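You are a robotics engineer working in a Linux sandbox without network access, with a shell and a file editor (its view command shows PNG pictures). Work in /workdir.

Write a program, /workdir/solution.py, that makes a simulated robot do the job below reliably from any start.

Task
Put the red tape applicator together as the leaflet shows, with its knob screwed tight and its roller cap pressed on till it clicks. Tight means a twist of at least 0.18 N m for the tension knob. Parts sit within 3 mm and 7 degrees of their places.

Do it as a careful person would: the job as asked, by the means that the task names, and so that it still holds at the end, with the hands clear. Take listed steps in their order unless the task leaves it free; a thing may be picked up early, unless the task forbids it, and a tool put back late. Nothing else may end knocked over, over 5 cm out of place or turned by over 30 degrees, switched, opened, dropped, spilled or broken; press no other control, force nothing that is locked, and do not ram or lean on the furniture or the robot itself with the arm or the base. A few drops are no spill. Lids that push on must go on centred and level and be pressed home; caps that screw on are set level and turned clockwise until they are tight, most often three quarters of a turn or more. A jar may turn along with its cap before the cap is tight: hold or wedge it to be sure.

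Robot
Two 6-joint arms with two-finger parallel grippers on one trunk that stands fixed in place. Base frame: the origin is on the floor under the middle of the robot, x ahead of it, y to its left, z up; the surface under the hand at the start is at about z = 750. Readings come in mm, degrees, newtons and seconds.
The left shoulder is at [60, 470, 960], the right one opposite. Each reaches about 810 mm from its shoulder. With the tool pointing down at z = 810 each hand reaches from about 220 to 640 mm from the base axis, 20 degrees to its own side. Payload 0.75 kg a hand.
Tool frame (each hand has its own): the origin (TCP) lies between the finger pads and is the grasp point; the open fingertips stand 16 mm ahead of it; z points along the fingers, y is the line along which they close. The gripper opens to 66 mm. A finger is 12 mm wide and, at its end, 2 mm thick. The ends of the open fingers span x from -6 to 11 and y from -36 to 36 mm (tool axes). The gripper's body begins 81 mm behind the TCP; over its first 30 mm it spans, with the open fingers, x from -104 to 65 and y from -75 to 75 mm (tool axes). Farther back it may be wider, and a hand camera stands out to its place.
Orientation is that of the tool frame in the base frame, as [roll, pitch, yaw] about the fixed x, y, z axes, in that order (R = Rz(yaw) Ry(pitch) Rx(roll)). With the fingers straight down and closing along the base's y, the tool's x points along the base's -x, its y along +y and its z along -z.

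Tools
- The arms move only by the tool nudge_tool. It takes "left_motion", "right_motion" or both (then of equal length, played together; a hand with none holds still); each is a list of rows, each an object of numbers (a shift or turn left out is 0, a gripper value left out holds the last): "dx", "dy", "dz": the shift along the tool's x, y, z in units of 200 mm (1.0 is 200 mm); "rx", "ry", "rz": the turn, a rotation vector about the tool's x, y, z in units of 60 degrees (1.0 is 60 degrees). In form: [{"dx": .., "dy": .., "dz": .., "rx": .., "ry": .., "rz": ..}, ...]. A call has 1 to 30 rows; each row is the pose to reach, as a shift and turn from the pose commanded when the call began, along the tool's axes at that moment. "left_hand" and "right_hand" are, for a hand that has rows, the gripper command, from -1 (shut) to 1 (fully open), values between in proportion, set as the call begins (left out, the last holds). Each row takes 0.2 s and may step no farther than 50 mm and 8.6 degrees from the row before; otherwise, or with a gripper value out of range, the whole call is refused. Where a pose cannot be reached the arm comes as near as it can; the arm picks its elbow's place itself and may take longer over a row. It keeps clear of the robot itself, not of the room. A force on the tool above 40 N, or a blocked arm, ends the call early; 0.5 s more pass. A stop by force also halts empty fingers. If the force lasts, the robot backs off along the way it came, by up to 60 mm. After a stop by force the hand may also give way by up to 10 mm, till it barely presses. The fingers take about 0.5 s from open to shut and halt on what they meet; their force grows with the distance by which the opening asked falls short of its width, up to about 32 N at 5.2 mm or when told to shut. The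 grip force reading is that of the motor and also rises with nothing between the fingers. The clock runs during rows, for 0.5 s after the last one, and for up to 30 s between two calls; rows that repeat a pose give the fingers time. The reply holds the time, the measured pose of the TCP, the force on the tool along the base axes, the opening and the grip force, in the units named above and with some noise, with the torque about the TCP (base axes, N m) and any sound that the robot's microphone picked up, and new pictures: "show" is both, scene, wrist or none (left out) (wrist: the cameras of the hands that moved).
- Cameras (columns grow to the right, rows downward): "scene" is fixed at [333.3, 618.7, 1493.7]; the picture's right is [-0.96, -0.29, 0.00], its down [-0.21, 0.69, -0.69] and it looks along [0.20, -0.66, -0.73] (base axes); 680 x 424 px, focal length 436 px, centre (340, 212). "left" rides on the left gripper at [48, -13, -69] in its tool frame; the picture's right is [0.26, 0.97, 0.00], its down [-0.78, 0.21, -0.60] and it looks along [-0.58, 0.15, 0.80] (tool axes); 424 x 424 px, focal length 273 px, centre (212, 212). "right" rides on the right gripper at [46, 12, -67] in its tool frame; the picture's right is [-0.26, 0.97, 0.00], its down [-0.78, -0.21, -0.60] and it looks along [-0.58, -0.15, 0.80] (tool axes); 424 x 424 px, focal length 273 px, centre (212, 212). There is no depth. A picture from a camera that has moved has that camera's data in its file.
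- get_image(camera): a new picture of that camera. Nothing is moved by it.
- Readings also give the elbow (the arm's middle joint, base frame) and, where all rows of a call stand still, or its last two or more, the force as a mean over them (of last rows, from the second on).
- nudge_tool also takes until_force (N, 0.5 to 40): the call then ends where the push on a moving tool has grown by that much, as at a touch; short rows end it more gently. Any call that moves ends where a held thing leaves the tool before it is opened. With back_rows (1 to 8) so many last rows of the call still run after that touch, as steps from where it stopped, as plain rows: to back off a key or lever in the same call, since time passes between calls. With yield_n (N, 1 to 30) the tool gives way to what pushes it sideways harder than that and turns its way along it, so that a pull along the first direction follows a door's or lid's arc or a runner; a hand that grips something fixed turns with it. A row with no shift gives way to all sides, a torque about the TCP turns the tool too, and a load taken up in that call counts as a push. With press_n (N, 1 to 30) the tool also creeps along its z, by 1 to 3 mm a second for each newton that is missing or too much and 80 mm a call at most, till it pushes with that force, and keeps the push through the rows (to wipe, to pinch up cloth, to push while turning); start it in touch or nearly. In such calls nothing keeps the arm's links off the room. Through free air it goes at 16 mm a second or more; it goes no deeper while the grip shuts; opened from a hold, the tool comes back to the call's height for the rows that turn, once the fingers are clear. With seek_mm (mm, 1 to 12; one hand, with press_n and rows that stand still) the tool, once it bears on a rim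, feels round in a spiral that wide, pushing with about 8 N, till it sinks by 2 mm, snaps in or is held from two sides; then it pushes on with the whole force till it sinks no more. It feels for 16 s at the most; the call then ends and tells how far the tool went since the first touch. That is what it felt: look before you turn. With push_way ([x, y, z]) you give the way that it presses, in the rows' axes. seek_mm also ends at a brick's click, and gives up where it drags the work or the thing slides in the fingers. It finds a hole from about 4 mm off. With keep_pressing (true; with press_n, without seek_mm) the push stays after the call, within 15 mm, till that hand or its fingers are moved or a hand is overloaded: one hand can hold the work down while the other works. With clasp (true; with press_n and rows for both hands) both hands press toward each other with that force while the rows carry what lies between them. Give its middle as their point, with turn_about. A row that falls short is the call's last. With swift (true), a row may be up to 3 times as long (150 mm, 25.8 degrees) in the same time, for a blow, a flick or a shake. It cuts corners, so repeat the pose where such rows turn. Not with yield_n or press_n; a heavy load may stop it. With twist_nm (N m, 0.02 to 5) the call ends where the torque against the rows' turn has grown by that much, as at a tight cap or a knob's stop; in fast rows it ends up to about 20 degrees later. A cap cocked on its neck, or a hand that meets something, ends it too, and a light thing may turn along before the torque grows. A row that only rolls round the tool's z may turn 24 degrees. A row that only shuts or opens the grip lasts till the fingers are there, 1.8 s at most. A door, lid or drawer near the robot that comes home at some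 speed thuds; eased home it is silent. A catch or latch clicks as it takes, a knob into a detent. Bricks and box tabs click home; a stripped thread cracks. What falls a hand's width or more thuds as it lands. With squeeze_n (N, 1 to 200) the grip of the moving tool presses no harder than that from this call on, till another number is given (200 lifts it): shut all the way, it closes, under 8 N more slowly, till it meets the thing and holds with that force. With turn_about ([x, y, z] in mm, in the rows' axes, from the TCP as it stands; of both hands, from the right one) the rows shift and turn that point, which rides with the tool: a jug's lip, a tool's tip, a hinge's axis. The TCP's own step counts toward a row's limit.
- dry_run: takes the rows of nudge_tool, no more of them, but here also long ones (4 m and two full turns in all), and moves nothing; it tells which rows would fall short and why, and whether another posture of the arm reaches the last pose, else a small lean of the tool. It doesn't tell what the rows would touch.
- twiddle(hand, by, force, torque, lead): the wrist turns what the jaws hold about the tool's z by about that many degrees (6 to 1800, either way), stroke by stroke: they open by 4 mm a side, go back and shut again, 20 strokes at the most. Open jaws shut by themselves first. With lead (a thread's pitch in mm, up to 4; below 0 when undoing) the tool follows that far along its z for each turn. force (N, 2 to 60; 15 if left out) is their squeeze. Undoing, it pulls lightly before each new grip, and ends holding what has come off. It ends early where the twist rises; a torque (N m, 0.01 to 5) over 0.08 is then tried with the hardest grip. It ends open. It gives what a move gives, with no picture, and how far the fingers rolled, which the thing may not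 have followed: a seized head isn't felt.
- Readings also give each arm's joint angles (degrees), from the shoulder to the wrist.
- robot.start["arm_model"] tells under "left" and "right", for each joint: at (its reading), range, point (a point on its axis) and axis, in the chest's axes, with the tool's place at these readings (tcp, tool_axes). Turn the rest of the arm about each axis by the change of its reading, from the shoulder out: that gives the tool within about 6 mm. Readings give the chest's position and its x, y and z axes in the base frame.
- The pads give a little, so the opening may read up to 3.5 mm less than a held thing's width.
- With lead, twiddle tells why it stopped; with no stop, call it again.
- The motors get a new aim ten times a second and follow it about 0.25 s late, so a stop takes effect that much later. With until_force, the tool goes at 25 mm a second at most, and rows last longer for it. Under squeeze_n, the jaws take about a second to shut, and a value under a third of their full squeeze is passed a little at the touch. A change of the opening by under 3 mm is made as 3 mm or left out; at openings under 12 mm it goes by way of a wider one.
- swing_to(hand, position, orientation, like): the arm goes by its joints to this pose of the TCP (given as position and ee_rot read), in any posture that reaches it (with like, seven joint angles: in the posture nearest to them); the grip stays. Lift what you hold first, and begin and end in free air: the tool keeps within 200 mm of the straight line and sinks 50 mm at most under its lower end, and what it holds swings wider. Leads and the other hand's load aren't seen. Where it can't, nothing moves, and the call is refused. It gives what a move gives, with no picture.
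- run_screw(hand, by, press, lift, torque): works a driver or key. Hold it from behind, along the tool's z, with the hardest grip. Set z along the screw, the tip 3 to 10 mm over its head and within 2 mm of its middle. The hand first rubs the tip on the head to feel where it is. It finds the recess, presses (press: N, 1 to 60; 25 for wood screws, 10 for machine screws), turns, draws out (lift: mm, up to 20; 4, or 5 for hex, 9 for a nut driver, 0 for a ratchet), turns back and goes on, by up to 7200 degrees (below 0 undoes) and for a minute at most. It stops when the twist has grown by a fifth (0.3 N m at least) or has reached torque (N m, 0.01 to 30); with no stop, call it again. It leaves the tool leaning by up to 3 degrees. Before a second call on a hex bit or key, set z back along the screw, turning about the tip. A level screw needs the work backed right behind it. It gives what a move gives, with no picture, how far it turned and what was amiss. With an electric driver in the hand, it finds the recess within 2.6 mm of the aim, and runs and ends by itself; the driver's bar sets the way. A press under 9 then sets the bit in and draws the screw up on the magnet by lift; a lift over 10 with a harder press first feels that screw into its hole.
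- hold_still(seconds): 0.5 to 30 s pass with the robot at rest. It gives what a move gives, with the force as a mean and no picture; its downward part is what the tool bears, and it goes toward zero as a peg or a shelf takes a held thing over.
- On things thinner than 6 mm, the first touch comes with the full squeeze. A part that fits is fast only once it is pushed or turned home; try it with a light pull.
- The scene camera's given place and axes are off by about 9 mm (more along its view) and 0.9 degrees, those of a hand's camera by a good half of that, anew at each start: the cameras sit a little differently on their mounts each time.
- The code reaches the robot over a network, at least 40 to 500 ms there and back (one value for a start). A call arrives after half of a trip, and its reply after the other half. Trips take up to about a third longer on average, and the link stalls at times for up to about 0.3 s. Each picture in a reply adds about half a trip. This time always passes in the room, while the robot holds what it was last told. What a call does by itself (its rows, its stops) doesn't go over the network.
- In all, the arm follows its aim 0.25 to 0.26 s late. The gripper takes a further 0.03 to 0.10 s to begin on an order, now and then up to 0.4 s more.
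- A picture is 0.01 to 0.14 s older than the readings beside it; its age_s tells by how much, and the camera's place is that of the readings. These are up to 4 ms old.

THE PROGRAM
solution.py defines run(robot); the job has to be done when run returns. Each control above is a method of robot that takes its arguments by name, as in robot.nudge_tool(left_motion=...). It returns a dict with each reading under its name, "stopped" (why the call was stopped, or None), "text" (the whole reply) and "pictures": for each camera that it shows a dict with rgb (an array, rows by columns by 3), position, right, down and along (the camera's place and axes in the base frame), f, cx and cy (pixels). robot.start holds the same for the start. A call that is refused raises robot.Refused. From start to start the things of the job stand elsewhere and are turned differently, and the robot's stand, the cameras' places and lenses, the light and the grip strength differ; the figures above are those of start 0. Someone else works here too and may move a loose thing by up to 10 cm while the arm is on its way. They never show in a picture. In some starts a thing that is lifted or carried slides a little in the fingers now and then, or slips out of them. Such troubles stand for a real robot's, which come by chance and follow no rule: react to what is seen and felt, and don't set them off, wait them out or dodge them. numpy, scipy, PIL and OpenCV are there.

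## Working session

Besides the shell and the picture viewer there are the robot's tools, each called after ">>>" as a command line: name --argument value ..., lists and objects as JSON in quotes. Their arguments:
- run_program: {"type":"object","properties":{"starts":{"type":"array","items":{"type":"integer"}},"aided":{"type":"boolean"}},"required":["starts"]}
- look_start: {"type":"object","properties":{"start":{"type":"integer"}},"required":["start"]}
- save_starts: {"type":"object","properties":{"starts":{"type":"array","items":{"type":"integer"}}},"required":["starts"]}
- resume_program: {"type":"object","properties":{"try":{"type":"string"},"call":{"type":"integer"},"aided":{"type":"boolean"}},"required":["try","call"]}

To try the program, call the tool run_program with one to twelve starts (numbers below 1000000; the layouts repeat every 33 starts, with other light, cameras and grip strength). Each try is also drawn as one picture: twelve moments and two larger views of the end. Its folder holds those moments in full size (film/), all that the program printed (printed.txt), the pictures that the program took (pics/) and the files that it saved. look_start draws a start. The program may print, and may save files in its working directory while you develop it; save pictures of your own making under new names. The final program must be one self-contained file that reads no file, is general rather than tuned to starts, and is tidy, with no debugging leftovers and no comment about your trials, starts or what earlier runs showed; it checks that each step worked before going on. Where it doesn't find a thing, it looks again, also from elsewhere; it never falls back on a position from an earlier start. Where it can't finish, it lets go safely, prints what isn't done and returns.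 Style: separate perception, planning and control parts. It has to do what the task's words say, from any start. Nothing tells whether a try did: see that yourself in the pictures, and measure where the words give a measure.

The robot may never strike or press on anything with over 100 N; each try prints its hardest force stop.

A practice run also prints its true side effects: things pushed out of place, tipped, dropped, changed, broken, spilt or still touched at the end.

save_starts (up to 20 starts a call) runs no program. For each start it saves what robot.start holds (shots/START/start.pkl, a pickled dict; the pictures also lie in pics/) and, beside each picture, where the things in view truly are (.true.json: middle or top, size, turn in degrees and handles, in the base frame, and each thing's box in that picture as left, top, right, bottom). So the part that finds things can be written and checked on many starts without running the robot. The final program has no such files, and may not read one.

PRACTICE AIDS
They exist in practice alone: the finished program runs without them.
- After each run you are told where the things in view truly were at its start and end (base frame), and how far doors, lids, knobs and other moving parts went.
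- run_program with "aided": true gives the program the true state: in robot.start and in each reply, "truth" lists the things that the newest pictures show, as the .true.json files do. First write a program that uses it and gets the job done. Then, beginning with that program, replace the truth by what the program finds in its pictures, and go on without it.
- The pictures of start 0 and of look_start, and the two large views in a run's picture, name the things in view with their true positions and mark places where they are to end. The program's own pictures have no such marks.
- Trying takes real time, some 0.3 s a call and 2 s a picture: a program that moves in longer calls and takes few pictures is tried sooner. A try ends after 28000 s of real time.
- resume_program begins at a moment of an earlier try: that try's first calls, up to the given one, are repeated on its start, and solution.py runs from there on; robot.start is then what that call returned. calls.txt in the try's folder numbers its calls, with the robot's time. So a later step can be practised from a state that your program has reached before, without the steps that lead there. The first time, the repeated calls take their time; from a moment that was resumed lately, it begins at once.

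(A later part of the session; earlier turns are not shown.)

>>> run_program --starts '[90,91,92,93,94,95,96,97,98]' --aided true

```text
start 90: the program ran to its end; ended at 1128 s after 515 calls; force stops 0; side effects: none; picture: runs/050_start90/film.png
truly, at the start (base frame, mm): applicator frame middle [383.0, -21.0, 799.0], turned -1.0 degrees; brake ring middle [345.0, 159.0, 762.0], turned -114.0 degrees; tape hub middle [458.0, 110.0, 784.0], turned 11.0 degrees; parcel tape middle [352.0, 360.0, 782.0], turned -39.0 degrees; pressure collar middle [612.0, 45.0, 762.0], turned -98.0 degrees; press roller middle [485.0, -272.0, 785.0], turned -109.0 degrees; tear bar middle [511.0, -203.0, 792.0], turned -91.0 degrees; palm grip middle [385.0, -172.0, 779.0], turned -77.0 degrees; tension knob middle [586.0, 95.0, 766.0], turned -72.0 degrees; roller cap middle [335.0, -123.0, 765.0], turned 33.0 degrees; applicator board middle [456.0, 33.0, 754.0], turned -91.0 degrees; slotted holder middle [513.0, -203.0, 768.0], turned -91.0 degrees; applicator leaflet middle [749.0, 222.0, 883.0], turned -92.0 degrees
truly, at the end (base frame, mm): applicator frame middle [373.0, 10.0, 799.0], turned -78.0 degrees; tape hub middle [356.0, 33.0, 795.0], turned 11.0 degrees; parcel tape middle [355.0, 33.0, 796.0], turned -47.0 degrees; pressure collar middle [356.0, 32.0, 826.0], turned -127.0 degrees; press roller middle [395.0, -44.0, 788.0], turned -71.0 degrees; tension knob middle [356.0, 33.0, 838.0], turned -128.0 degrees; roller cap middle [395.0, -44.0, 822.0], turned 34.0 degrees; marker pen middle [605.0, 525.0, 759.0], turned 7.0 degrees; new tape roll middle [605.0, 615.0, 774.0], turned -90.0 degrees
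truly, parts that move: flat cup carton first short base flap turns from 90 (shut) to 0 (open) degrees: 0.1 at the start, 0.1 to 0.1 on the way, 0.1 at the end; used tissue carton first short base flap turns from 90 (shut) to 0 (open) degrees: -8.8 at the start, -8.8 to -8.8 on the way, -8.8 at the end; flat biscuit carton first short base flap turns from 90 (shut) to 0 (open) degrees: 0.1 at the start, 0.1 to 0.1 on the way, 0.1 at the end; flat cup carton second long base flap turns from 90 (shut) to 0 (open) degrees: 0 at the start, 0 to 0 on the way, 0 at the end; flat sock carton second long base flap turns from 90 (shut) to 0 (open) degrees: -0 at the start, -0 to -0 on the way, -0 at the end; flat sock carton first long base flap turns from 90 (shut) to 0 (open) degrees: 0 at the start, 0 to 0 on the way, 0 at the end; used tissue carton first long base flap turns from 90 (shut) to 0 (open) degrees: -9.8 at the start, -9.8 to -9.8 on the way, -9.8 at the end; flat biscuit carton first long base flap turns from 90 (shut) to 0 (open) degrees: 0 at the start, 0 to 0 on the way, 0 at the end
All parts are mounted.

start 91: the program ran to its end; ended at 1101 s after 473 calls; force stops 0; side effects: none; picture: runs/050_start91/film.png
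truly, at the start (base frame, mm): applicator frame middle [446.0, 124.0, 799.0], turned -90.0 degrees; brake ring middle [279.0, 204.0, 762.0], turned 60.0 degrees; tape hub middle [489.0, 317.0, 784.0], turned 17.0 degrees; parcel tape middle [361.0, 427.0, 782.0], turned -102.0 degrees; pressure collar middle [554.0, 126.0, 762.0], turned 157.0 degrees; press roller middle [554.0, -111.0, 785.0], turned 60.0 degrees; tear bar middle [463.0, -105.0, 792.0], turned -90.0 degrees; palm grip middle [547.0, -27.0, 779.0], turned 91.0 degrees; tension knob middle [358.0, 116.0, 766.0], turned 154.0 degrees; roller cap middle [352.0, -166.0, 765.0], turned -71.0 degrees; slotted holder middle [465.0, -105.0, 768.0], turned -90.0 degrees; applicator board middle [405.0, 130.0, 754.0], turned -90.0 degrees
truly, at the end (base frame, mm): applicator frame middle [326.0, -40.0, 799.0], turned -94.0 degrees; tape hub middle [317.0, -14.0, 795.0], turned -4.0 degrees; parcel tape middle [317.0, -13.0, 796.0], turned -147.0 degrees; pressure collar middle [316.0, -13.0, 826.0], turned 122.0 degrees; tension knob middle [317.0, -13.0, 838.0], turned 123.0 degrees; applicator board middle [405.0, 130.0, 754.0], turned -90.0 degrees; marker pen middle [555.0, 625.0, 759.0], turned 7.0 degrees; slotted holder middle [465.0, -105.0, 768.0], turned -90.0 degrees
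truly, parts that move: used tissue carton first short base flap turns from 90 (shut) to 0 (open) degrees: -8.8 at the start, -8.8 to -8.8 on the way, -8.8 at the end; flat cup carton first short base flap turns from 90 (shut) to 0 (open) degrees: 0.1 at the start, 0.1 to 0.1 on the way, 0.1 at the end; flat biscuit carton first short base flap turns from 90 (shut) to 0 (open) degrees: 0.1 at the start, 0.1 to 0.1 on the way, 0.1 at the end; flat cup carton second long base flap turns from 90 (shut) to 0 (open) degrees: 0 at the start, 0 to 0 on the way, 0 at the end; flat sock carton first short base flap turns from 90 (shut) to 0 (open) degrees: 0 at the start, 0 to 0 on the way, 0 at the end; used tissue carton first long base flap turns from 90 (shut) to 0 (open) degrees: -9.8 at the start, -9.8 to -9.8 on the way, -9.8 at the end; flat sock carton first long base flap turns from 90 (shut) to 0 (open) degrees: 0 at the start, 0 to 0 on the way, 0 at the end; flat biscuit carton first long base flap turns from 90 (shut) to 0 (open) degrees: 0 at the start, 0 to 0 on the way, 0 at the end
All parts are mounted.

start 92: the program ran to its end; ended at 1149 s after 501 calls; force stops 0; side effects: none; picture: runs/050_start92/film.png
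truly, at the start (base frame, mm): applicator frame middle [555.0, 69.0, 799.0], turned -158.0 degrees; brake ring middle [335.0, 184.0, 762.0], turned -179.0 degrees; tape hub middle [551.0, 227.0, 784.0], turned 115.0 degrees; parcel tape middle [386.0, 441.0, 782.0], turned 179.0 degrees; pressure collar middle [380.0, 186.0, 762.0], turned -180.0 degrees; press roller middle [437.0, -176.0, 785.0], turned 178.0 degrees; tear bar middle [513.0, -155.0, 792.0], turned -90.0 degrees; palm grip middle [517.0, -50.0, 779.0], turned 178.0 degrees; tension knob middle [351.0, 80.0, 766.0], turned -33.0 degrees; roller cap middle [377.0, -81.0, 765.0], turned 81.0 degrees; applicator board middle [455.0, 80.0, 754.0], turned -90.0 degrees; slotted holder middle [515.0, -155.0, 768.0], turned -90.0 degrees; applicator leaflet middle [802.0, 229.0, 883.0], turned -91.0 degrees
truly, at the end (base frame, mm): applicator frame middle [364.0, 37.0, 799.0], turned -94.0 degrees; tape hub middle [353.0, 63.0, 795.0], turned 86.0 degrees; parcel tape middle [354.0, 62.0, 796.0], turned 134.0 degrees; pressure collar middle [353.0, 63.0, 826.0], turned 154.0 degrees; tension knob middle [354.0, 63.0, 838.0], turned -55.0 degrees; marker pen middle [605.0, 575.0, 759.0], turned 7.0 degrees
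truly, parts that move: flat cup carton first short base flap turns from 90 (shut) to 0 (open) degrees: 0.1 at the start, 0.1 to 0.1 on the way, 0.1 at the end; used tissue carton first short base flap turns from 90 (shut) to 0 (open) degrees: -8.8 at the start, -8.8 to -8.8 on the way, -8.8 at the end; flat cup carton second long base flap turns from 90 (shut) to 0 (open) degrees: 0 at the start, 0 to 0 on the way, 0 at the end; flat tea carton first short base flap turns from 90 (shut) to 0 (open) degrees: 0.1 at the start, 0.1 to 0.1 on the way, 0.1 at the end; flat sock carton second long base flap turns from 90 (shut) to 0 (open) degrees: -0 at the start, -0 to -0 on the way, -0 at the end; flat biscuit carton second long base flap turns from 90 (shut) to 0 (open) degrees: 0 at the start, 0 to 0 on the way, 0 at the end; used tissue carton second long base flap turns from 90 (shut) to 0 (open) degrees: -0 at the start, -0 to -0 on the way, -0 at the end; flat sock carton first long base flap turns from 90 (shut) to 0 (open) degrees: 0 at the start, 0 to 0 on the way, 0 at the end
All parts are mounted.

start 93: the program ran to its end; ended at 1201 s after 493 calls; force stops 0; side effects: none; picture: runs/050_start93/film.png
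truly, at the start (base frame, mm): applicator frame middle [502.0, -1.0, 799.0], turned -91.0 degrees; brake ring middle [288.0, 167.0, 762.0], turned 2.0 degrees; tape hub middle [266.0, 2.0, 784.0], turned 98.0 degrees; parcel tape middle [332.0, 293.0, 782.0], turned 36.0 degrees; pressure collar middle [497.0, 248.0, 762.0], turned 172.0 degrees; press roller middle [383.0, -136.0, 785.0], turned 13.0 degrees; tear bar middle [463.0, -256.0, 792.0], turned -90.0 degrees; palm grip middle [347.0, -337.0, 779.0], turned -51.0 degrees; tension knob middle [392.0, -4.0, 766.0], turned 65.0 degrees; roller cap middle [493.0, -315.0, 765.0], turned -165.0 degrees; applicator board middle [405.0, -21.0, 754.0], turned -90.0 degrees; slotted holder middle [464.0, -256.0, 768.0], turned -90.0 degrees; marker pen middle [555.0, 475.0, 759.0], turned 7.0 degrees; applicator leaflet middle [776.0, 84.0, 883.0], turned -101.0 degrees
truly, at the end (base frame, mm): applicator frame middle [409.0, 13.0, 799.0], turned -94.0 degrees; tape hub middle [400.0, 39.0, 795.0], turned 85.0 degrees; parcel tape middle [400.0, 39.0, 796.0], turned 22.0 degrees; tension knob middle [399.0, 39.0, 838.0], turned 35.0 degrees; roller cap middle [416.0, -45.0, 822.0], turned -80.0 degrees; slotted holder middle [464.0, -256.0, 768.0], turned -90.0 degrees; marker pen middle [555.0, 475.0, 759.0], turned 7.0 degrees; new tape roll middle [555.0, 565.0, 774.0], turned -90.0 degrees
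truly, parts that move: flat cup carton first short base flap turns from 90 (shut) to 0 (open) degrees: 0.1 at the start, 0.1 to 0.1 on the way, 0.1 at the end; used tissue carton first short base flap turns from 90 (shut) to 0 (open) degrees: -8.8 at the start, -8.8 to -8.8 on the way, -8.8 at the end; flat biscuit carton first short base flap turns from 90 (shut) to 0 (open) degrees: 0.1 at the start, 0.1 to 0.1 on the way, 0.1 at the end; used tissue carton second long base flap turns from 90 (shut) to 0 (open) degrees: -0 at the start, -0 to -0 on the way, -0 at the end; flat cup carton second long base flap turns from 90 (shut) to 0 (open) degrees: 0 at the start, 0 to 0 on the way, 0 at the end; flat tea carton first short base flap turns from 90 (shut) to 0 (open) degrees: 0.1 at the start, 0.1 to 0.1 on the way, 0.1 at the end; flat biscuit carton second long base flap turns from 90 (shut) to 0 (open) degrees: 0 at the start, 0 to 0 on the way, 0 at the end; used tissue carton first long base flap turns from 90 (shut) to 0 (open) degrees: -9.8 at the start, -9.8 to -9.8 on the way, -9.8 at the end
All parts are mounted.

start 94: the program ran to its end; ended at 1180 s after 517 calls; force stops 0; side effects: none; picture: runs/050_start94/film.png
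truly, at the start (base frame, mm): applicator frame middle [613.0, 48.0, 799.0], turned -29.0 degrees; brake ring middle [367.0, 243.0, 762.0], turned -125.0 degrees; tape hub middle [621.0, 227.0, 784.0], turned 132.0 degrees; parcel tape middle [466.0, 274.0, 782.0], turned 105.0 degrees; pressure collar middle [379.0, 83.0, 762.0], turned -90.0 degrees; press roller middle [378.0, -78.0, 785.0], turned 82.0 degrees; tear bar middle [563.0, -205.0, 792.0], turned -90.0 degrees; palm grip middle [668.0, -194.0, 779.0], turned 157.0 degrees; tension knob middle [474.0, 88.0, 766.0], turned 64.0 degrees; roller cap middle [424.0, -177.0, 765.0], turned 107.0 degrees; applicator board middle [505.0, 30.0, 754.0], turned -90.0 degrees; slotted holder middle [565.0, -205.0, 768.0], turned -90.0 degrees
truly, at the end (base frame, mm): applicator frame middle [398.0, -5.0, 799.0], turned -128.0 degrees; tape hub middle [406.0, 22.0, 795.0], turned 51.0 degrees; parcel tape middle [405.0, 23.0, 796.0], turned 57.0 degrees; pressure collar middle [406.0, 22.0, 826.0], turned -96.0 degrees; tear bar middle [386.0, -84.0, 791.0], turned -128.0 degrees; palm grip middle [451.0, -18.0, 801.0], turned -128.0 degrees; tension knob middle [405.0, 23.0, 838.0], turned 34.0 degrees; slotted holder middle [565.0, -205.0, 768.0], turned -90.0 degrees
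truly, parts that move: flat cup carton first short base flap turns from 90 (shut) to 0 (open) degrees: 0.1 at the start, 0.1 to 0.1 on the way, 0.1 at the end; flat cup carton second long base flap turns from 90 (shut) to 0 (open) degrees: 0 at the start, 0 to 0 on the way, 0 at the end; used tissue carton first short base flap turns from 90 (shut) to 0 (open) degrees: -8.8 at the start, -8.8 to -8.8 on the way, -8.8 at the end; flat biscuit carton second long base flap turns from 90 (shut) to 0 (open) degrees: 0 at the start, 0 to 0 on the way, 0 at the end; flat sock carton second long base flap turns from 90 (shut) to 0 (open) degrees: -0 at the start, -0 to -0 on the way, -0 at the end; flat sock carton first long base flap turns from 90 (shut) to 0 (open) degrees: 0 at the start, 0 to 0 on the way, 0 at the end; flat biscuit carton first long base flap turns from 90 (shut) to 0 (open) degrees: 0 at the start, 0 to 0 on the way, 0 at the end; used tissue carton first long base flap turns from 90 (shut) to 0 (open) degrees: -9.8 at the start, -9.8 to -9.8 on the way, -9.8 at the end
All parts are mounted.

start 95: the program ran to its end; ended at 1194 s after 522 calls; force stops 0; side effects: none; picture: runs/050_start95/film.png
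truly, at the start (base frame, mm): applicator frame middle [505.0, -62.0, 799.0], turned -124.0 degrees; brake ring middle [322.0, -15.0, 762.0], turned -86.0 degrees; tape hub middle [593.0, 112.0, 784.0], turned 148.0 degrees; parcel tape middle [386.0, 293.0, 782.0], turned -123.0 degrees; pressure collar middle [461.0, 131.0, 762.0], turned 133.0 degrees; press roller middle [358.0, -299.0, 785.0], turned 174.0 degrees; tear bar middle [515.0, -305.0, 792.0], turned -91.0 degrees; palm grip middle [548.0, -384.0, 779.0], turned 49.0 degrees; tension knob middle [323.0, 76.0, 766.0], turned 27.0 degrees; roller cap middle [371.0, -257.0, 765.0], turned 67.0 degrees; applicator board middle [459.0, -70.0, 754.0], turned -91.0 degrees; slotted holder middle [516.0, -305.0, 768.0], turned -91.0 degrees
truly, at the end (base frame, mm): applicator frame middle [421.0, 26.0, 799.0], turned -120.0 degrees; tape hub middle [424.0, 54.0, 795.0], turned 151.0 degrees; parcel tape middle [424.0, 54.0, 796.0], turned -151.0 degrees; pressure collar middle [424.0, 55.0, 826.0], turned 171.0 degrees; palm grip middle [476.0, 21.0, 801.0], turned 60.0 degrees; tension knob middle [424.0, 54.0, 838.0], turned -20.0 degrees; slotted holder middle [517.0, -305.0, 768.0], turned -91.0 degrees; marker pen middle [605.0, 425.0, 759.0], turned 7.0 degrees; new tape roll middle [605.0, 515.0, 774.0], turned -90.0 degrees
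truly, parts that move: flat cup carton first short base flap turns from 90 (shut) to 0 (open) degrees: 0.1 at the start, 0.1 to 0.1 on the way, 0.1 at the end; used tissue carton first short base flap turns from 90 (shut) to 0 (open) degrees: -8.8 at the start, -8.8 to -8.8 on the way, -8.8 at the end; flat biscuit carton first short base flap turns from 90 (shut) to 0 (open) degrees: 0.1 at the start, 0.1 to 0.1 on the way, 0.1 at the end; used tissue carton second long base flap turns from 90 (shut) to 0 (open) degrees: -0 at the start, -0 to -0 on the way, -0 at the end; flat cup carton second long base flap turns from 90 (shut) to 0 (open) degrees: 0 at the start, 0 to 0 on the way, 0 at the end; flat sock carton second long base flap turns from 90 (shut) to 0 (open) degrees: -0 at the start, -0 to -0 on the way, -0 at the end; flat biscuit carton second long base flap turns from 90 (shut) to 0 (open) degrees: 0 at the start, 0 to 0 on the way, 0 at the end; flat tea carton first short base flap turns from 90 (shut) to 0 (open) degrees: 0.1 at the start, 0.1 to 0.1 on the way, 0.1 at the end
All parts are mounted.

start 96: the program ran to its end; ended at 1245 s after 504 calls; force stops 0; side effects: none; picture: runs/050_start96/film.png
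truly, at the start (base frame, mm): applicator frame middle [510.0, 148.0, 799.0], turned 148.0 degrees; brake ring middle [329.0, 265.0, 762.0], turned 60.0 degrees; tape hub middle [538.0, 294.0, 784.0], turned -90.0 degrees; parcel tape middle [387.0, 404.0, 782.0], turned 141.0 degrees; pressure collar middle [337.0, 169.0, 762.0], turned -137.0 degrees; press roller middle [583.0, -72.0, 785.0], turned 57.0 degrees; tear bar middle [513.0, -155.0, 792.0], turned -90.0 degrees; palm grip middle [361.0, -190.0, 779.0], turned 85.0 degrees; tension knob middle [375.0, 87.0, 766.0], turned 50.0 degrees; roller cap middle [417.0, -227.0, 765.0], turned 15.0 degrees; slotted holder middle [515.0, -155.0, 768.0], turned -90.0 degrees; applicator board middle [455.0, 80.0, 754.0], turned -90.0 degrees
truly, at the end (base frame, mm): applicator frame middle [364.0, -32.0, 799.0], turned -119.0 degrees; tape hub middle [366.0, -4.0, 795.0], turned -119.0 degrees; parcel tape middle [366.0, -4.0, 796.0], turned 73.0 degrees; pressure collar middle [366.0, -4.0, 826.0], turned -154.0 degrees; press roller middle [346.0, -87.0, 788.0], turned 67.0 degrees; tear bar middle [365.0, -112.0, 791.0], turned -119.0 degrees; palm grip middle [419.0, -36.0, 801.0], turned 61.0 degrees; tension knob middle [366.0, -4.0, 838.0], turned 73.0 degrees; roller cap middle [346.0, -87.0, 822.0], turned 37.0 degrees; marker pen middle [605.0, 575.0, 759.0], turned 7.0 degrees
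truly, parts that move: flat cup carton first short base flap turns from 90 (shut) to 0 (open) degrees: 0.1 at the start, 0.1 to 0.1 on the way, 0.1 at the end; used tissue carton first short base flap turns from 90 (shut) to 0 (open) degrees: -8.8 at the start, -8.8 to -8.8 on the way, -8.8 at the end; flat cup carton second long base flap turns from 90 (shut) to 0 (open) degrees: 0 at the start, 0 to 0 on the way, 0 at the end; flat tea carton first short base flap turns from 90 (shut) to 0 (open) degrees: 0.1 at the start, 0.1 to 0.1 on the way, 0.1 at the end; flat sock carton second long base flap turns from 90 (shut) to 0 (open) degrees: -0 at the start, -0 to -0 on the way, -0 at the end; flat biscuit carton second long base flap turns from 90 (shut) to 0 (open) degrees: 0 at the start, 0 to 0 on the way, 0 at the end; used tissue carton second long base flap turns from 90 (shut) to 0 (open) degrees: -0 at the start, -0 to -0 on the way, -0 at the end; flat sock carton first long base flap turns from 90 (shut) to 0 (open) degrees: 0 at the start, 0 to 0 on the way, 0 at the end
All parts are mounted.

start 97: the program ran to its end; ended at 1046 s after 477 calls; force stops 0; side effects: none; picture: runs/050_start97/film.png
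truly, at the start (base frame, mm): applicator frame middle [499.0, 118.0, 799.0], turned 159.0 degrees; brake ring middle [539.0, 383.0, 762.0], turned -85.0 degrees; tape hub middle [557.0, 260.0, 784.0], turned -166.0 degrees; parcel tape middle [395.0, 375.0, 782.0], turned 92.0 degrees; pressure collar middle [338.0, 253.0, 762.0], turned 119.0 degrees; press roller middle [450.0, -100.0, 785.0], turned 132.0 degrees; tear bar middle [513.0, -105.0, 792.0], turned -90.0 degrees; palm grip middle [325.0, -78.0, 779.0], turned 159.0 degrees; tension knob middle [323.0, 127.0, 766.0], turned 162.0 degrees; roller cap middle [382.0, -26.0, 765.0], turned 12.0 degrees; applicator board middle [455.0, 130.0, 754.0], turned -90.0 degrees; slotted holder middle [515.0, -105.0, 768.0], turned -90.0 degrees; applicator leaflet middle [738.0, 256.0, 883.0], turned -89.0 degrees
truly, at the end (base frame, mm): applicator frame middle [348.0, 48.0, 799.0], turned -136.0 degrees; tape hub middle [358.0, 75.0, 795.0], turned 135.0 degrees; parcel tape middle [357.0, 75.0, 796.0], turned 28.0 degrees; pressure collar middle [358.0, 74.0, 826.0], turned 84.0 degrees; press roller middle [315.0, 0.0, 788.0], turned 157.0 degrees; tear bar middle [326.0, -30.0, 791.0], turned -135.0 degrees; palm grip middle [398.0, 27.0, 801.0], turned -135.0 degrees; tension knob middle [358.0, 74.0, 838.0], turned 83.0 degrees; roller cap middle [315.0, 0.0, 822.0], turned -53.0 degrees; applicator board middle [455.0, 130.0, 754.0], turned -90.0 degrees
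truly, parts that move: flat cup carton first short base flap turns from 90 (shut) to 0 (open) degrees: 0.1 at the start, 0.1 to 0.1 on the way, 0.1 at the end; flat cup carton second long base flap turns from 90 (shut) to 0 (open) degrees: 0 at the start, 0 to 0 on the way, 0 at the end; used tissue carton first short base flap turns from 90 (shut) to 0 (open) degrees: -8.8 at the start, -8.8 to -8.8 on the way, -8.8 at the end; flat sock carton second long base flap turns from 90 (shut) to 0 (open) degrees: -0 at the start, -0 to -0 on the way, -0 at the end; flat sock carton first long base flap turns from 90 (shut) to 0 (open) degrees: 0 at the start, 0 to 0 on the way, 0 at the end; flat biscuit carton first long base flap turns from 90 (shut) to 0 (open) degrees: 0 at the start, 0 to 0 on the way, 0 at the end; flat cup carton first long base flap turns from 90 (shut) to 0 (open) degrees: 0 at the start, 0 to 0 on the way, 0 at the end; used tissue carton first long base flap turns from 90 (shut) to 0 (open) degrees: -9.8 at the start, -9.8 to -9.8 on the way, -9.8 at the end
All parts are mounted.

start 98: the program ran to its end; ended at 1257 s after 505 calls; force stops 0; side effects: none; picture: runs/050_start98/film.png
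truly, at the start (base frame, mm): applicator frame middle [470.0, 96.0, 799.0], turned 97.0 degrees; brake ring middle [301.0, 178.0, 762.0], turned 3.0 degrees; tape hub middle [418.0, 272.0, 784.0], turned -32.0 degrees; parcel tape middle [300.0, 421.0, 782.0], turned -164.0 degrees; pressure collar middle [465.0, 384.0, 762.0], turned 62.0 degrees; press roller middle [584.0, -91.0, 785.0], turned 134.0 degrees; tear bar middle [491.0, -126.0, 792.0], turned -88.0 degrees; palm grip middle [357.0, -203.0, 779.0], turned -137.0 degrees; tension knob middle [310.0, 93.0, 766.0], turned 105.0 degrees; roller cap middle [390.0, -29.0, 765.0], turned -28.0 degrees; applicator board middle [425.0, 107.0, 754.0], turned -88.0 degrees; slotted holder middle [492.0, -126.0, 768.0], turned -88.0 degrees
truly, at the end (base frame, mm): applicator frame middle [331.0, -36.0, 799.0], turned -94.0 degrees; tape hub middle [321.0, -10.0, 795.0], turned -95.0 degrees; parcel tape middle [321.0, -10.0, 796.0], turned 150.0 degrees; pressure collar middle [321.0, -10.0, 826.0], turned 7.0 degrees; press roller middle [337.0, -93.0, 788.0], turned 150.0 degrees; tear bar middle [367.0, -109.0, 791.0], turned -94.0 degrees; palm grip middle [382.0, -18.0, 801.0], turned -94.0 degrees; tension knob middle [321.0, -10.0, 838.0], turned 63.0 degrees; roller cap middle [338.0, -94.0, 822.0], turned 17.0 degrees; marker pen middle [555.0, 575.0, 759.0], turned 7.0 degrees; slotted holder middle [493.0, -126.0, 768.0], turned -88.0 degrees; applicator board middle [425.0, 107.0, 754.0], turned -88.0 degrees; new tape roll middle [555.0, 665.0, 774.0], turned -90.0 degrees
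truly, parts that move: flat cup carton first short base flap turns from 90 (shut) to 0 (open) degrees: 0.1 at the start, 0.1 to 0.1 on the way, 0.1 at the end; used tissue carton first short base flap turns from 90 (shut) to 0 (open) degrees: -8.8 at the start, -8.8 to -8.8 on the way, -8.8 at the end; flat sock carton first short base flap turns from 90 (shut) to 0 (open) degrees: 0 at the start, 0 to 0 on the way, 0 at the end; flat biscuit carton first short base flap turns from 90 (shut) to 0 (open) degrees: 0.1 at the start, 0.1 to 0.1 on the way, 0.1 at the end; flat cup carton second long base flap turns from 90 (shut) to 0 (open) degrees: 0 at the start, 0 to 0 on the way, 0 at the end; flat sock carton second long base flap turns from 90 (shut) to 0 (open) degrees: -0 at the start, -0 to -0 on the way, -0 at the end; used tissue carton second long base flap turns from 90 (shut) to 0 (open) degrees: -0 at the start, -0 to -0 on the way, -0 at the end; flat biscuit carton second long base flap turns from 90 (shut) to 0 (open) degrees: 0 at the start, 0 to 0 on the way, 0 at the end
All parts are mounted.
```

```bash
cd /workdir; python3 dev/sum.py 050 | cut -c1-220; cat dev/sum.py
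```

```text
== 050_start90 515 end t 1127.80
   ok ring:fraR7,?fra,L7 | hub:L0 | tape:L0 | collar:L37 f2 H2 | knob:L21,L0 T0.38 | roller:R0 | cap:R0,<snap> | bar:R7 | grip:R21
== 050_start91 473 end t 1100.80
   ok ring:fraL0,?fra,L0 | hub:L0 | tape:L0 | collar:L14 | knob:L0 T0.40 | roller:R14 f2 H2 | cap:R0,<snap> | bar:R0 | grip:R33
== 050_start92 501 end t 1149.30
   ok ring:knoL0,?kno,knoL0,fraL28,?fra,L0 | hub:L0 | tape:L0 | collar:L0 | knob:L0 T0.42 | roller:R0 | cap:R0,<snap> | bar:R0 | grip:R21
== 050_start93 493 end t 1200.40
   ok ring:knoL7,fraL21,?fra,L0 | hub:L0 | tape:L0 | collar:L0 | knob:L0 T0.45 | roller:R0 | cap:R0,<snap> | bar:R7 | grip:R21
== 050_start94 517 end t 1179.90
   ok ring:rolR0,colL0,fraL33,?fra,L7 | hub:L14 f2 H2 | tape:L0 | collar:L0 | knob:L0 T0.38 | roller:R0 | cap:R0,<snap> | bar:R0 | grip:R41
== 050_start95 522 end t 1194.00
   ok ring:L0,fraR21,?fra,L0 | hub:L28 | tape:L0 | collar:L0 | knob:L0 T0.43 | roller:R0 f2 H2 | cap:R0,<snap> | bar:R7 | grip:R28
== 050_start96 504 end t 1245.10
   ok ring:fraL0,?fra,L7 | hub:L0 f2 H2 | tape:L0 | collar:L0 | knob:L0 f2 H2 T0.37 | roller:R21 | cap:R0,<snap> | bar:R0 | grip:R0
== 050_start97 477 end t 1045.80
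   ok ring:knoL0,fraL0,?fra,L7 | hub:L0 | tape:L0 | collar:L0 | knob:L0 T0.45 | roller:R0 | cap:R7,<snap> | bar:R0 | grip:R7
== 050_start98 505 end t 1256.80
   ok ring:capR0,fraL0,?fra,L7 | hub:L0 f2 H2 | tape:L0 | collar:L0 | knob:L0 T0.40 | roller:R21 | cap:R0,<snap> | bar:R0 | grip:R0
import sys,re,glob,os
for pat in sys.argv[1:]:
  for d in sorted(glob.glob(f'/workdir/runs/{pat}*')):
    if not os.path.exists(d+'/out.txt'): continue
    L=open(d+'/out.txt').read().splitlines(); print('==',os.path.basename(d),L[-1]); cur=None; out=[]
    for l in L:
        w=l.split()
        if not w: continue
        if 'MOUNT' in l:
            cur=dict(n=w[2],i=w[0],feel=0,hop=0,after=[],x=[],tilt=[]); out.append(cur)
        elif 'Error' in l or 'File' in l or 'Trouble' in l: print('   ',l[:150])
        elif cur is None:
            if 'search' in l or 'SETBACK' in l: print('   ',l[:120])
        elif ' feel ' in l: cur['feel']+=1
        elif ' guide ' in l: cur['hop']+=1
        elif ' after ' in l: cur['after'].append(re.sub(r' T\[.*','',l.split('after ')[1]))
        elif ' take ' in l: cur['tilt'].append(w[2][:3]+w[3][0].upper()+w[5][:-3])
        elif ' tight ' in l: cur['tight']=max(cur.get('tight','0'),w[3])
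        elif 'SETBACK' in l or 'stopped' in l and 'torque grew' not in l: cur['x'].append(w[0]+' '+' '.join(w[1:])[:70])
        elif ' search ' in l: cur['tilt'].append('?'+w[2][:3])
        elif ' heard ' in l: cur['tilt'].append('<'+w[2]+'>')
        elif 'sits False' in l: cur['x'].append('NOT SITTING')
    ok=[]
    for c in out:
        if c['x'] or len(c['after'])!=1 or '-v' in os.environ.get('V',''): print('  ',c['i'],c['n'],' '.join(c['tilt']),'feel',c['feel'],'hop',c['hop'],c.get('tight',''),'|'.join(c['after']),c['x'])
        else: ok.append(f"{c['n']}:{','.join(t[3:] if t[:3]==c['n'][:3] else t for t in c['tilt'])}"+(f" f{c['feel']}" if c['feel']>1 else '')+(f" H{c['hop']}" if c['hop']>1 else '')+(' T'+c['tight'] if 'tight' in c else ''))
    print('   ok',' | '.join(ok))
```

```bash
cd /workdir; cat src/e_planning.py
```

```text
# ---------------------------------------------------------------- planning

REACH = 598.0


def azimuth(arm, point):
    x, y = np.asarray(point)[:2] - arm.shoulder[:2]
    return np.arctan2(y, x)


def view_poses(arm, point, distance, lowest, rolls=(0,)):
    """Tool poses from which the point shows above the fingers, those that look most steeply first."""
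    ray = arm.mount[:3, :3] @ (0, -0.41, 0.912)
    found = []
    for turn, tilt, roll in product(range(-90, 91, 15), range(-15, 41, 5), rolls):
        place = pointing((0, 0, 0), azimuth(arm, point) + turn * DEG, tilt * DEG, roll * DEG)
        place[:3, 3] = point - place[:3, :3] @ (arm.mount[:3, 3] + distance * ray)
        x, y, z = place[:3, 3]
        if 240 < arm.stretch(place) < REACH - 8 and z > lowest and x > 190 and y * SIDES[arm.side] > -120:
            found.append((np.arccos(-place[2, :3] @ ray) + 0.1 * abs(turn * DEG), place))
    return [place for _, place in sorted(found, key=lambda entry: entry[0])]


def view_pose(arm, point, distance, lowest=BOARD_Z + 110):
    for farther in range(0, 400, 30):
        for place in view_poses(arm, point, distance + farther, lowest):
            if arm.solve(place) is not None:
                return place
    raise Trouble('no view of a place can be reached')


def telling_views(calibration, arm, point, count):
    """Views of the frame that together tell most about this arm's errors."""
    options = []
    for distance in range(230, 560, 40):
        if len(options) < 60:
            for place in view_poses(arm, point, distance, BOARD_Z + 130, (-15, 0, 15))[::4]:
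                joints = arm.solve(place)
                if joints is not None and place[0, 3] < 480:
                    twists = np.c_[-arm.error_twists(joints), adjoint(calibration.stands[-1])[:, (0, 1, 5)]]
                    blur = spread(0.4, 0.15) * distance / 230
                    options.append((place, joints, adjoint(pose(-point)) @ twists / blur[:, None]))
    first = 18 * calibration.arms.index(arm)
    index = np.r_[first:first + 18, -3:0]
    known, chosen = np.linalg.inv(calibration.covariance[np.ix_(index, index)]), []
    for _ in range(min(count, len(options))):
        chosen.append(options.pop(np.argmax([np.linalg.slogdet(known + rate.T @ rate)[1] for _, _, rate in options])))
        known = known + chosen[-1][2].T @ chosen[-1][2]
    return [place for place, _, _ in sorted(chosen, key=lambda option: option[1][5])]


def views_near(arm, tool, point):
    """Poses headed like this one from which the point shows, and a price for how far off each is."""
    views, prices = [], []
    for lean, distance, (right, down) in product((0, 15, 30, 45), (135, 175, 225),
                                                 ((0, -0.45), (-0.4, -0.3), (0.4, -0.3), (0, -0.1))):
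        view = tool @ pose(turn=(0, lean * DEG, 0))
        ray = np.array([right, down, 1]) / norm((right, down, 1))
        view[:3, 3] = point - view[:3, :3] @ apply(arm.mount, distance * ray)
        in_range = view[2, 0] < 0.3 and 230 < arm.stretch(view) < REACH
        views.append(view)
        prices.append(norm(view[:3, 3] - tool[:3, 3]) / 600 + lean / 250 if in_range else np.inf)
    return np.array(views), np.array(prices)


def clearest_views(picture, scene, tool, marks):
    """Tool poses near this one, the best first for placing these marks: pairs of a name and a point on that thing."""
    arm, places, options = picture.arm, scene.places(), []
    point = apply(places[marks[0][0]], marks[0][1])
    lowest = max(places[name][2, 3] + SHAPES[name].height for name, _ in marks) + 12
    views, prices = views_near(arm, tool, point)
    points = hand_points(picture.opening, picture.held)
    clear = Relief(scene).gaps(views, points, 20) > 12
    for view, price in zip(views[clear], prices[clear]):
        joints = arm.solve(view) if price < np.inf and apply(view, points)[:, 2].min() > lowest else None
        if joints is not None:
            sights = [Sight(picture.foreseen(joints=joints), scene, name, places[name]) for name, _ in marks]
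            options.append((price + sum(sight.doubt(mark[1]) for sight, mark in zip(sights, marks)), view))
    return [view for _, view in sorted(options, key=lambda option: option[0])] or [view_pose(arm, point, 230, lowest + 70)]


class Relief:
    """Heights of all that stands about, on a grid of 1 mm. Beyond the board the room is given a wide berth."""
    CORNER, CELLS = np.array([0, -800]), np.array([900, 1600])

    def __init__(self, scene, *without):
        x, y = np.ogrid[:self.CELLS[0], :self.CELLS[1]]
        x, y = x + self.CORNER[0] - scene.board[0, 3], y + self.CORNER[1] - scene.board[1, 3]
        (a, b), (c, d) = scene.board[:2, :2]
        beyond = np.maximum(a * x + c * y - BOARD_SIZE[0] / 2, 0.5 * (np.abs(b * x + d * y) - BOARD_SIZE[1] / 2))
        heights = np.clip((beyond - 30) / 0.6, 0, 255).astype(np.uint8)
        heights[:STAND_FRONT] = np.maximum(heights[:STAND_FRONT], int(STAND_TOP - BOARD_Z))
        solids = [apply(place, solid.corners) for name, place in scene.others(*without) for solid in SHAPES[name].bodies]
        for corners in sorted(solids, key=lambda corners: corners[:, 2].max()):
            hull = cv2.convexHull(((corners[:, :2] - self.CORNER)[:, ::-1] * 8).astype(np.int32))
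            cv2.fillConvexPoly(heights, hull, int(corners[:, 2].max() - BOARD_Z), shift=3)
        if scene.brace is not None:
            x, y, z = (apply(scene.brace, HAND_OUTLINE) - (*self.CORNER, BOARD_Z)).astype(int).T
            np.maximum.at(heights, (x, y), z.clip(0, 255).astype(np.uint8))
        self.widened, self.mishaps = {}, scene.mishaps
        for reach in range(1, 21):
            heights = cv2.dilate(heights, cv2.getStructuringElement(reach % 2, (3, 3)))
            if reach in (1, 3, 6, 10, 20):
                self.widened[reach] = heights

    def gaps(self, places, points, reach):
        """For each pose, the least height of its points over what lies within this reach of them."""
        world = points @ places[:, :3, :3].transpose(0, 2, 1) + places[:, None, :3, 3]
        x, y = np.moveaxis((world[..., :2] - self.CORNER).round().clip(0, self.CELLS - 1).astype(int), -1, 0)
        return (world[..., 2] - BOARD_Z - self.widened[reach][x, y]).min(1)

    def crowding(self, places, opening):
        """A price for how near the hand comes to things, or to where it met with a mishap, at each pose."""
        fingers, price = finger_points(opening), 0
        for mishap in self.mishaps:
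            turn = np.arccos(((places[:, :3, :3] * mishap[:3, :3]).sum((1, 2)) / 2 - 0.5).clip(-1, 1))
            price = price + 3 * (norm(places[:, :3, 3] - mishap[:3, 3]) < 70) * (1 - turn / (30 * DEG)).clip(0)
        for points, reach, least, fine in ((fingers, 1, -1, np.inf), (fingers, 3, -1, 3), (fingers, 6, -1, 1),
                                           (HAND_OUTLINE, 10, 4, np.inf), (HAND_OUTLINE, 20, 10, 2),
                                           (BODY_POINTS, 10, 4, 1)):
            price = price + np.where(self.gaps(places, points, reach) < least, fine, 0)
        return price


UPRIGHT_TILTS = (0, 7, 14, 21, 28, 33, 37, 41, 45, 49, -14, -28)


class Pinch:
    """A way to hold a thing: at this spot of its top, this deep, across this width, maybe by a part on it."""

    def __init__(self, top, depth, width, spot=(0, 0), heading=0, by=None, price=0, tilts=UPRIGHT_TILTS):
        self.top, self.depth, self.width, self.spot, self.heading = top, depth, width, spot, heading * DEG
        self.by, self.price, self.tilts = by, price, tilts
        self.pad = np.array([TIP[0] - 0.04 * depth, 0, TIP[2] - depth / 2])

    def hold(self, tilt):
        """The tool's pose in the thing's axes."""
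        corner = max((x - self.pad[0]) * np.sin(tilt) for x in (-0.9, 8.9))
        z = self.top - self.depth + self.depth / 2 * np.cos(tilt) + corner
        return pointing((*self.spot, z), self.heading, tilt) @ pose(-self.pad)


def raising_pinches(name, point, width):
    """Ways to hold a fallen thing at this point of the part, with the hand leaning over the end to be raised."""
    x, y, z = apply(FALLEN[name].rest, point)
    return [Pinch(max(z + 3, 11), 10, width, (x, y), heading, tilts=tilts)
            for heading, tilts in ((180, (28, 35, 41, 45, 49)), (0, (-28, -35, -40)))]


PINCHES = {
    'frame': [pinch for heading in range(0, 360, 20) for pinch in (
        Pinch(SPINDLE_TOP, 18, 8, SPINDLE, heading),
        Pinch(SPINDLE_TOP, 9, 8, SPINDLE, heading, by='hub', price=4),
        Pinch(PLATE_TOP + 85, 11, 30, SPINDLE, heading, by='knob'))],
    'ring': [Pinch(8, 7.2, 32)],
    'hub': [Pinch(53, 14, 22, heading=45)],
    'tape': [Pinch(48, 22, 12.7, (0, y)) for y in (-44.2, 44.2)],
    'collar': [Pinch(8, 7.2, 26)],
    'knob': [Pinch(16, 11, 30, heading=15)],
    'roller': [Pinch(54, 24, 22)],
    'cap': [Pinch(14, 11.5, 15)],
    'bar': [Pinch(60, 18, 3, heading=heading) for heading in (0, 180)],
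    'grip': [Pinch(41.4, 10, 12.4)],
    'holder': [Pinch(20, 14, 49.8)],
    **{name: raising_pinches(name, point, width) for name, point, width in (
        ('ring on its side', (0, 0, 4), 32),
        ('hub on its side', (0, 0, 48), 22),
        ('tape on its side', (0, 44.2, 38), 12.7),
        ('collar on its side', (0, 0, 4), 26),
        ('knob on its side', (0, 0, 11), 30),
        ('knob on its head', (0, 0, 8), 30),
        ('roller on its side', (0, 0, 42), 22),
        ('cap on its side', (0, 0, 8), 15),
        ('cap on its rim', (0, 0, 6), 15),
        ('cap on its head', (0, 0, 6), 15),
        ('grip on its side', (18, 0, 20.7), 41.4),
        ('grip on its end', (0, 0, 32), 12.4),
        ('grip on its head', (-18, 0, 12), 12.4))},
}
RELEASE_PLAY = 10.0
GRIP_DROP = 10.5
BRACE_SPOT = (70, 23)
# Heights over the spindle's top, and how far the hand that turns the knob reaches out at each.
KNOB_HAND_SWEEP = (-10, 55, 70, 80), (38, 72, 75, 110)


def alike(name, place):
    """The poses in which the thing fills the same space."""
    return np.array([place @ flat(0, 0, yaw, 0) for yaw in np.arange(0, 359 * DEG, SHAPES[name].period or 10 * DEG)])


def effort(arm, relief, places, opening):
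    """A price for working at each pose: the arm's stretch, the wrist's turn and the nearness of things."""
    stretch = np.maximum(arm.stretch(places), arm.stretch(up(40) @ places))
    x, y = (places[:, :2, 3] - arm.shoulder[:2]).T
    turn = np.abs(wrap(np.arctan2(-places[:, 1, 0], -places[:, 0, 0]) - np.arctan2(y, x))) / DEG
    price = (turn / 80) ** 2 + np.maximum(stretch - 560, 0) / 20
    price[(stretch > REACH) | (arm.stretch(places) < 215) | (turn > 150)] = np.inf
    able = np.isfinite(price)
    price[able] += relief.crowding(places[able], opening)
    return price


def easiest(arm, relief, places, hold, opening, prices=0):
    """The lowest price of working with this hold on a thing at one of these poses, and that pose."""
    prices = prices + effort(arm, relief, places @ hold, opening)
    for index in np.argsort(prices)[:4]:
        if np.isfinite(prices[index]) and arm.solve(places[index] @ hold) is not None:
            return prices[index], places[index]
    return np.inf, None


Move = namedtuple('Move', 'price arm name pinch hold opening start goal')


def plan_move(scene, arms, name, goals, prices=0, steepest=90):
    """The easiest way to take a thing to one of these poses, with the hand tilted by no more than so much, or None."""
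    there, best = Relief(scene, name, *scene.riders(name)), None
    here, starts = there if name in FALLEN else Relief(scene), alike(name, scene.loose[name])
    ways = [(max(tilt / 7, -tilt / 4) + 1.5 * (play < 18) + pinch.price, pinch, tilt, play)
            for pinch in PINCHES[name] if pinch.by in (None, *scene.mounted)
            for tilt in pinch.tilts if abs(tilt) <= steepest for play in (18, 11)]
    for (price, pinch, tilt, play), arm in product(sorted(ways, key=lambda way: way[0]), arms):
        if best and best.price <= price:
            break
        hold, opening = pinch.hold(tilt * DEG), min(pinch.width + play, FULL_OPENING)
        taking, start = easiest(arm, here, starts, hold, opening)
        if start is not None:
            putting, goal = easiest(arm, there, goals, hold, pinch.width + RELEASE_PLAY, prices)
            if price + taking + putting < (best.price if best else np.inf):
                best = Move(price + taking + putting, arm, name, pinch, hold, opening, start, goal)
    return best


def seats(scene, name):
    """The poses in which a part may be let go on the frame."""
    spot, z, _ = SEATS[name]
    seat = scene.loose['frame'] @ flat(*spot, 0, z + (GRIP_DROP if name == 'grip' else 0))
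    return alike(name, seat)


def nearest_seat(scene, name, place):
    """The seat of a part, in the frame's axes, that is turned most like this pose."""
    (x, y), z, _ = SEATS[name]
    yaw = yaw_of(inv(scene.loose['frame']) @ place)
    return min(alike(name, flat(x, y, 0, z)), key=lambda seat: abs(wrap(yaw_of(seat) - yaw)))


def brace_pose(scene, arm):
    """A pose in which shut fingers bear on the frame's plate, clear of a hand that turns the knob, or None."""
    frame, relief, options = scene.loose['frame'], Relief(scene), []
    places = np.array([
        frame @ pointing((*BRACE_SPOT, PLATE_TOP + 3), heading * DEG, tilt * DEG) @ flat(0, 0, roll * DEG, 0) @ pose(-TIP)
        for heading, tilt, roll in product(range(150, 221, 10), range(15, 36, 5), range(90, 271, 15))])
    points = np.array([apply(inv(frame @ flat(*SPINDLE, 0, SPINDLE_TOP)) @ place, HAND_OUTLINE) for place in places])
    room = (norm(points[..., :2]) - np.interp(points[..., 2], *KNOB_HAND_SWEEP)).min(1)
    prices = np.maximum(40 - room, 0) / 3 + relief.crowding(places, 0)
    for index in np.flatnonzero((room > 10) & np.isfinite(prices)):
        joints = arm.solve(places[index])
        if joints is not None and joints[4] > 20 * DEG:
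            options.append((prices[index] + joints[3] ** 2 + (joints[5] / 2) ** 2, places[index]))
            log('   brace', options[-1][0], room[index], joints / DEG) if options[-1][0] <= min(o[0] for o in options) else 0  #D
    return min(options, key=lambda option: option[0], default=(0, None))[1]


def brush_stroke(scene, arms, end):
    """The arm and its first and last pose for brushing inward over one end of the mounted palm grip, or None."""
    relief, tips, options = Relief(scene), Pinch(SHAPES['grip'].height + 2, 0, 0), []
    grip = scene.places()['grip']
    starts = np.array([grip @ flat(50 * end, 0, yaw * DEG, 0) for yaw in range(0, 360, 15)])
    inward = pose(-22 * end * grip[:3, 0])
    for arm, tilt in product(arms, (0, 14, 28)):
        hold = tips.hold(tilt * DEG)
        price, start = easiest(arm, relief, starts, hold, 0, effort(arm, relief, inward @ starts @ hold, 0))
        if start is not None:
            options.append((price + tilt / 7, (arm, start @ hold, inward @ start @ hold)))
    return min(options, key=lambda option: option[0], default=(0, None))[1]


def raised(arm, place, z):
    """The pose lifted to this height, and drawn in as far as the arm needs."""
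    place = up(max(0, z - place[2, 3])) @ place
    inward = np.r_[arm.shoulder[:2] - place[:2, 3], 0]
    return pose(inward / norm(inward) * 1.2 * max(0, arm.stretch(place) - REACH)) @ place


def route(arm, relief, joints, goal, points):
    """The ends of the lowest swing that takes these points of the hand clear from above here to above the goal."""
    start = arm.place(joints)
    for z in np.arange(min(start[2, 3], goal[2, 3]), BOARD_Z + 330, 15):
        ends = raised(arm, start, z), raised(arm, goal, z)
        first, last = arm.solve(ends[0], joints, 0), arm.solve(ends[1], spare=1)
        if first is not None and last is not None:
            shares = np.linspace(0, 1, int(np.abs(last - first).max() / (2.5 * DEG)) + 3)
            places = np.array([arm.place(first + (last - first) * share) for share in shares])
            if relief.gaps(places, points, 20).min() > 10:
                return ends
    raise Trouble('no free way for the hand')


def free_spots(scene, name, spots):
    """Those of these poses in which the thing stands on the board, well clear of all others."""
    shape, relief = SHAPES[name], Relief(scene, name, *scene.riders(name))
    inside = np.array([scene.within_board(apply(spot, shape.underside)).min() > 4 for spot in spots])
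    return spots[inside & (relief.gaps(spots, shape.underside, 20) > -1)]


def strain_at_work(arms, frame):
    """By how much the arms are short of reaching all seats on the frame with the fingers straight down."""
    left, right = (arm.shoulder[:2] for arm in arms)
    spindle, pin, socket, notch = (apply(frame, (*spot, 0))[:2] for spot in (SPINDLE, PIN, SOCKET, NOTCH))
    return max(norm(spindle - left) - 560, norm(pin - right) - 565, norm(socket - right) - 570,
               norm(notch - right) - 645, abs(wrap(yaw_of(frame) + 90 * DEG)) / DEG - 40)


def in_the_way(scene, frame):
    """The loose things that leave too little room for work on a frame at this pose."""
    room = Prism(rectangle(-100, 105, -78, 70), -10, 200)
    return [name for name, place in scene.loose.items() if name != 'frame'
            and room.distance(apply(inv(frame) @ place, SHAPES[name].underside)).min() < 0]


def work_place(scene, arms):
    """Where the frame is best worked on, and the things that have to make way for that."""
    options = []
    for x, y, yaw in product(range(320, 430, 10), range(-60, 70, 10), range(-120, -59, 15)):
        frame = flat(x, y, yaw * DEG)
        strain, inside = strain_at_work(arms, frame), scene.within_board(apply(frame, SHAPES['frame'].underside)).min()
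        if inside > -12:
            names = in_the_way(scene, frame)
            price = max(strain, -15) / 5 + 4 * max(strain, 0) + max(0, 5 - inside) / 2 + abs(yaw + 90) / 30
            price += 3 * len(names) + 100 * (scene_hits(scene, frame, 'holder'))
            options.append((price, frame, [name for name in names if name not in ('holder', 'bar')]))
    return min(options, key=lambda option: option[0])[1:]


def scene_hits(scene, frame, name):
    points = apply(inv(frame) @ scene.loose[name], SHAPES[name].underside)
    return Prism(rectangle(-95, 95, -65, 61), -10, 200).distance(points).min() < 0


def frame_stops(scene, goal):
    """Free poses for the frame on its way to a goal, and a price for each."""
    spots = np.array([flat(x, y, yaw * DEG) for x in goal[0, 3] + np.arange(-60, 121, 20)
                      for y in goal[1, 3] + np.arange(-90, 91, 30) for yaw in range(0, 360, 30)])
    spots = free_spots(scene, 'frame', spots)
    prices = [norm(spot[:2, 3] - goal[:2, 3]) / 15 + abs(wrap(yaw_of(spot) - yaw_of(goal))) for spot in spots]
    best = np.argsort(prices)[:120]
    return spots[best], np.array(prices)[best]


def side_spots(scene, name, frame, near):
    """Free poses on the board, away from a frame at work, and a price for each."""
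    spots = np.array([flat(x, y) for x in range(220, 520, 20) for y in range(-460, 461, 20)])
    away = Prism(rectangle(-105, 110, -85, 75), -10, 200).distance(apply(inv(frame), spots[:, :3, 3]))
    spots = free_spots(scene, name, spots[away > SHAPES[name].radius])
    side = 1 if SEATS[part_of(name)][0] is SPINDLE else -1
    prices = np.maximum(norm(spots[:, :2, 3] - (60, 470 * side)) - 480, 0) / 10
    prices += norm(spots[:, :2, 3] - near) / 150
    best = np.argsort(prices)[:25]
    yaws = np.array([flat(0, 0, yaw * DEG, 0) for yaw in range(0, 360, 15)])
    return (spots[best, None] @ yaws).reshape(-1, 4, 4), np.repeat(prices[best], len(yaws))


def within_reach(scene, arms, name):
    """Whether a hand can take the thing at all."""
    return plan_move(scene, arms, name, alike(name, scene.loose[name])) is not None


def raised_on(name, spots, prices):
    """Poses on these spots in which a fallen thing may be let go to settle nearer to upright, and a price for each."""
    shape = FALLEN[name]
    turns = [pose(turn=(0, -rise * DEG, 0)) for rise in shape.rises]
    turns = [up(-apply(turn, shape.corners)[:, 2].min()) @ turn for turn in turns]
    return (spots[:, None] @ turns).reshape(-1, 4, 4), (prices[:, None] + 0.7 * np.arange(len(turns))).ravel()


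def ease_of_raising(scene, arms, name, spots):
    """A price for taking hold of a fallen thing at each of these poses so as to raise it."""
    pinch, relief = PINCHES[name][0], Relief(scene, name)
    return np.min([effort(arm, relief, spots @ pinch.hold(47 * DEG), pinch.width + 18) for arm in arms], 0)


def making_way(scene, arms, name):
    """A neighbour that keeps the hands from this thing, and poses close by in which it does not."""
    others = set(scene.loose) - {name, 'frame', 'bar'}
    for other in sorted(others, key=lambda other: norm((scene.loose[other] - scene.loose[name])[:2, 3]))[:3]:
        if other == 'holder':
            spots = [pose((*shift, 0)) @ scene.homes[other] for shift in polygon(38, 12)]
        else:
            spots = [pose((*shift, 0)) @ scene.loose[other] for shift in np.r_[polygon(70, 8), polygon(130, 8)]]
        spots = free_spots(scene, other, np.array(spots))
        spots = [spot for spot in spots if within_reach(scene.supposing(other, spot), arms, name)]
        if spots and plan_move(scene, arms, other, np.array(spots)):
            return other, np.array(spots)
    raise Trouble(f'the {name} cannot be reached')
```

```bash
cd /workdir; for f in runs/*/out.txt; do n=$(head -1 $f | cut -d' ' -f1); [ "$n" -lt 60 ] 2>/dev/null && grep -H -m3 "not between the fingers\|leaves\|left the" $f | cut -c1-150; done; echo; for f in runs/*/out.txt; do n=$(head -1 $f | cut -d' ' -f1); [ "$n" -lt 60 ] 2>/dev/null && grep -l "MOUNT grip" $f; done | sed 's/.*start//; s/\/.*//' | sort -n | uniq | wc -l
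```

```text
runs/019_start5/out.txt:121    stopped: stopped in row 6 (left hand): the held thing left the tool; the commanded pose is now the measured one
runs/019_start5/out.txt:121 SETBACK the hub is not between the fingers
runs/019_start5/out.txt:377 SETBACK the knob is not between the fingers
runs/026_start11/out.txt:106 SETBACK the ring is not between the fingers
runs/026_start11/out.txt:118 SETBACK the ring is not between the fingers
runs/026_start11/out.txt:132 SETBACK the ring is not between the fingers
runs/026_start14/out.txt:105 SETBACK the ring is not between the fingers
runs/026_start14/out.txt:117 SETBACK the ring is not between the fingers
runs/026_start14/out.txt:132 SETBACK the ring is not between the fingers
runs/027_start16/out.txt:161    stopped: stopped in row 21 (left hand): the held thing left the tool; the commanded pose is now the measured one
runs/027_start16/out.txt:161 SETBACK the hub is not between the fingers
runs/032_start25/out.txt:385    stopped: stopped in row 17 (left hand): the held thing left the tool; the commanded pose is now the measured one
runs/032_start25/out.txt:385 SETBACK the knob is not between the fingers
runs/032_start28/out.txt:162    stopped: stopped in row 9 (left hand): the held thing left the tool; the commanded pose is now the measured one
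runs/032_start28/out.txt:162 SETBACK the hub is not between the fingers
runs/032_start31/out.txt:518    stopped: stopped in row 3 (right hand): the held thing left the tool; the commanded pose is now the measured one
runs/032_start31/out.txt:518 SETBACK the grip is not between the fingers
runs/046_start68/out.txt:148    stopped: stopped in row 5 (left hand): the held thing left the tool; the commanded pose is now the measured one
runs/046_start68/out.txt:148 SETBACK the hub is not between the fingers
runs/046_start76/out.txt:198    stopped: stopped in row 3 (left hand): the held thing left the tool; the commanded pose is now the measured one
runs/046_start76/out.txt:198 SETBACK the collar is not between the fingers
runs/049_start80/out.txt:174    stopped: stopped in row 13 (left hand): the held thing left the tool; the commanded pose is now the measured one
runs/049_start80/out.txt:174 SETBACK the tape is not between the fingers
runs/049_start87/out.txt:224    stopped: stopped in row 6 (left hand): the held thing left the tool; the commanded pose is now the measured one
runs/049_start87/out.txt:224 SETBACK the collar is not between the fingers

58
```

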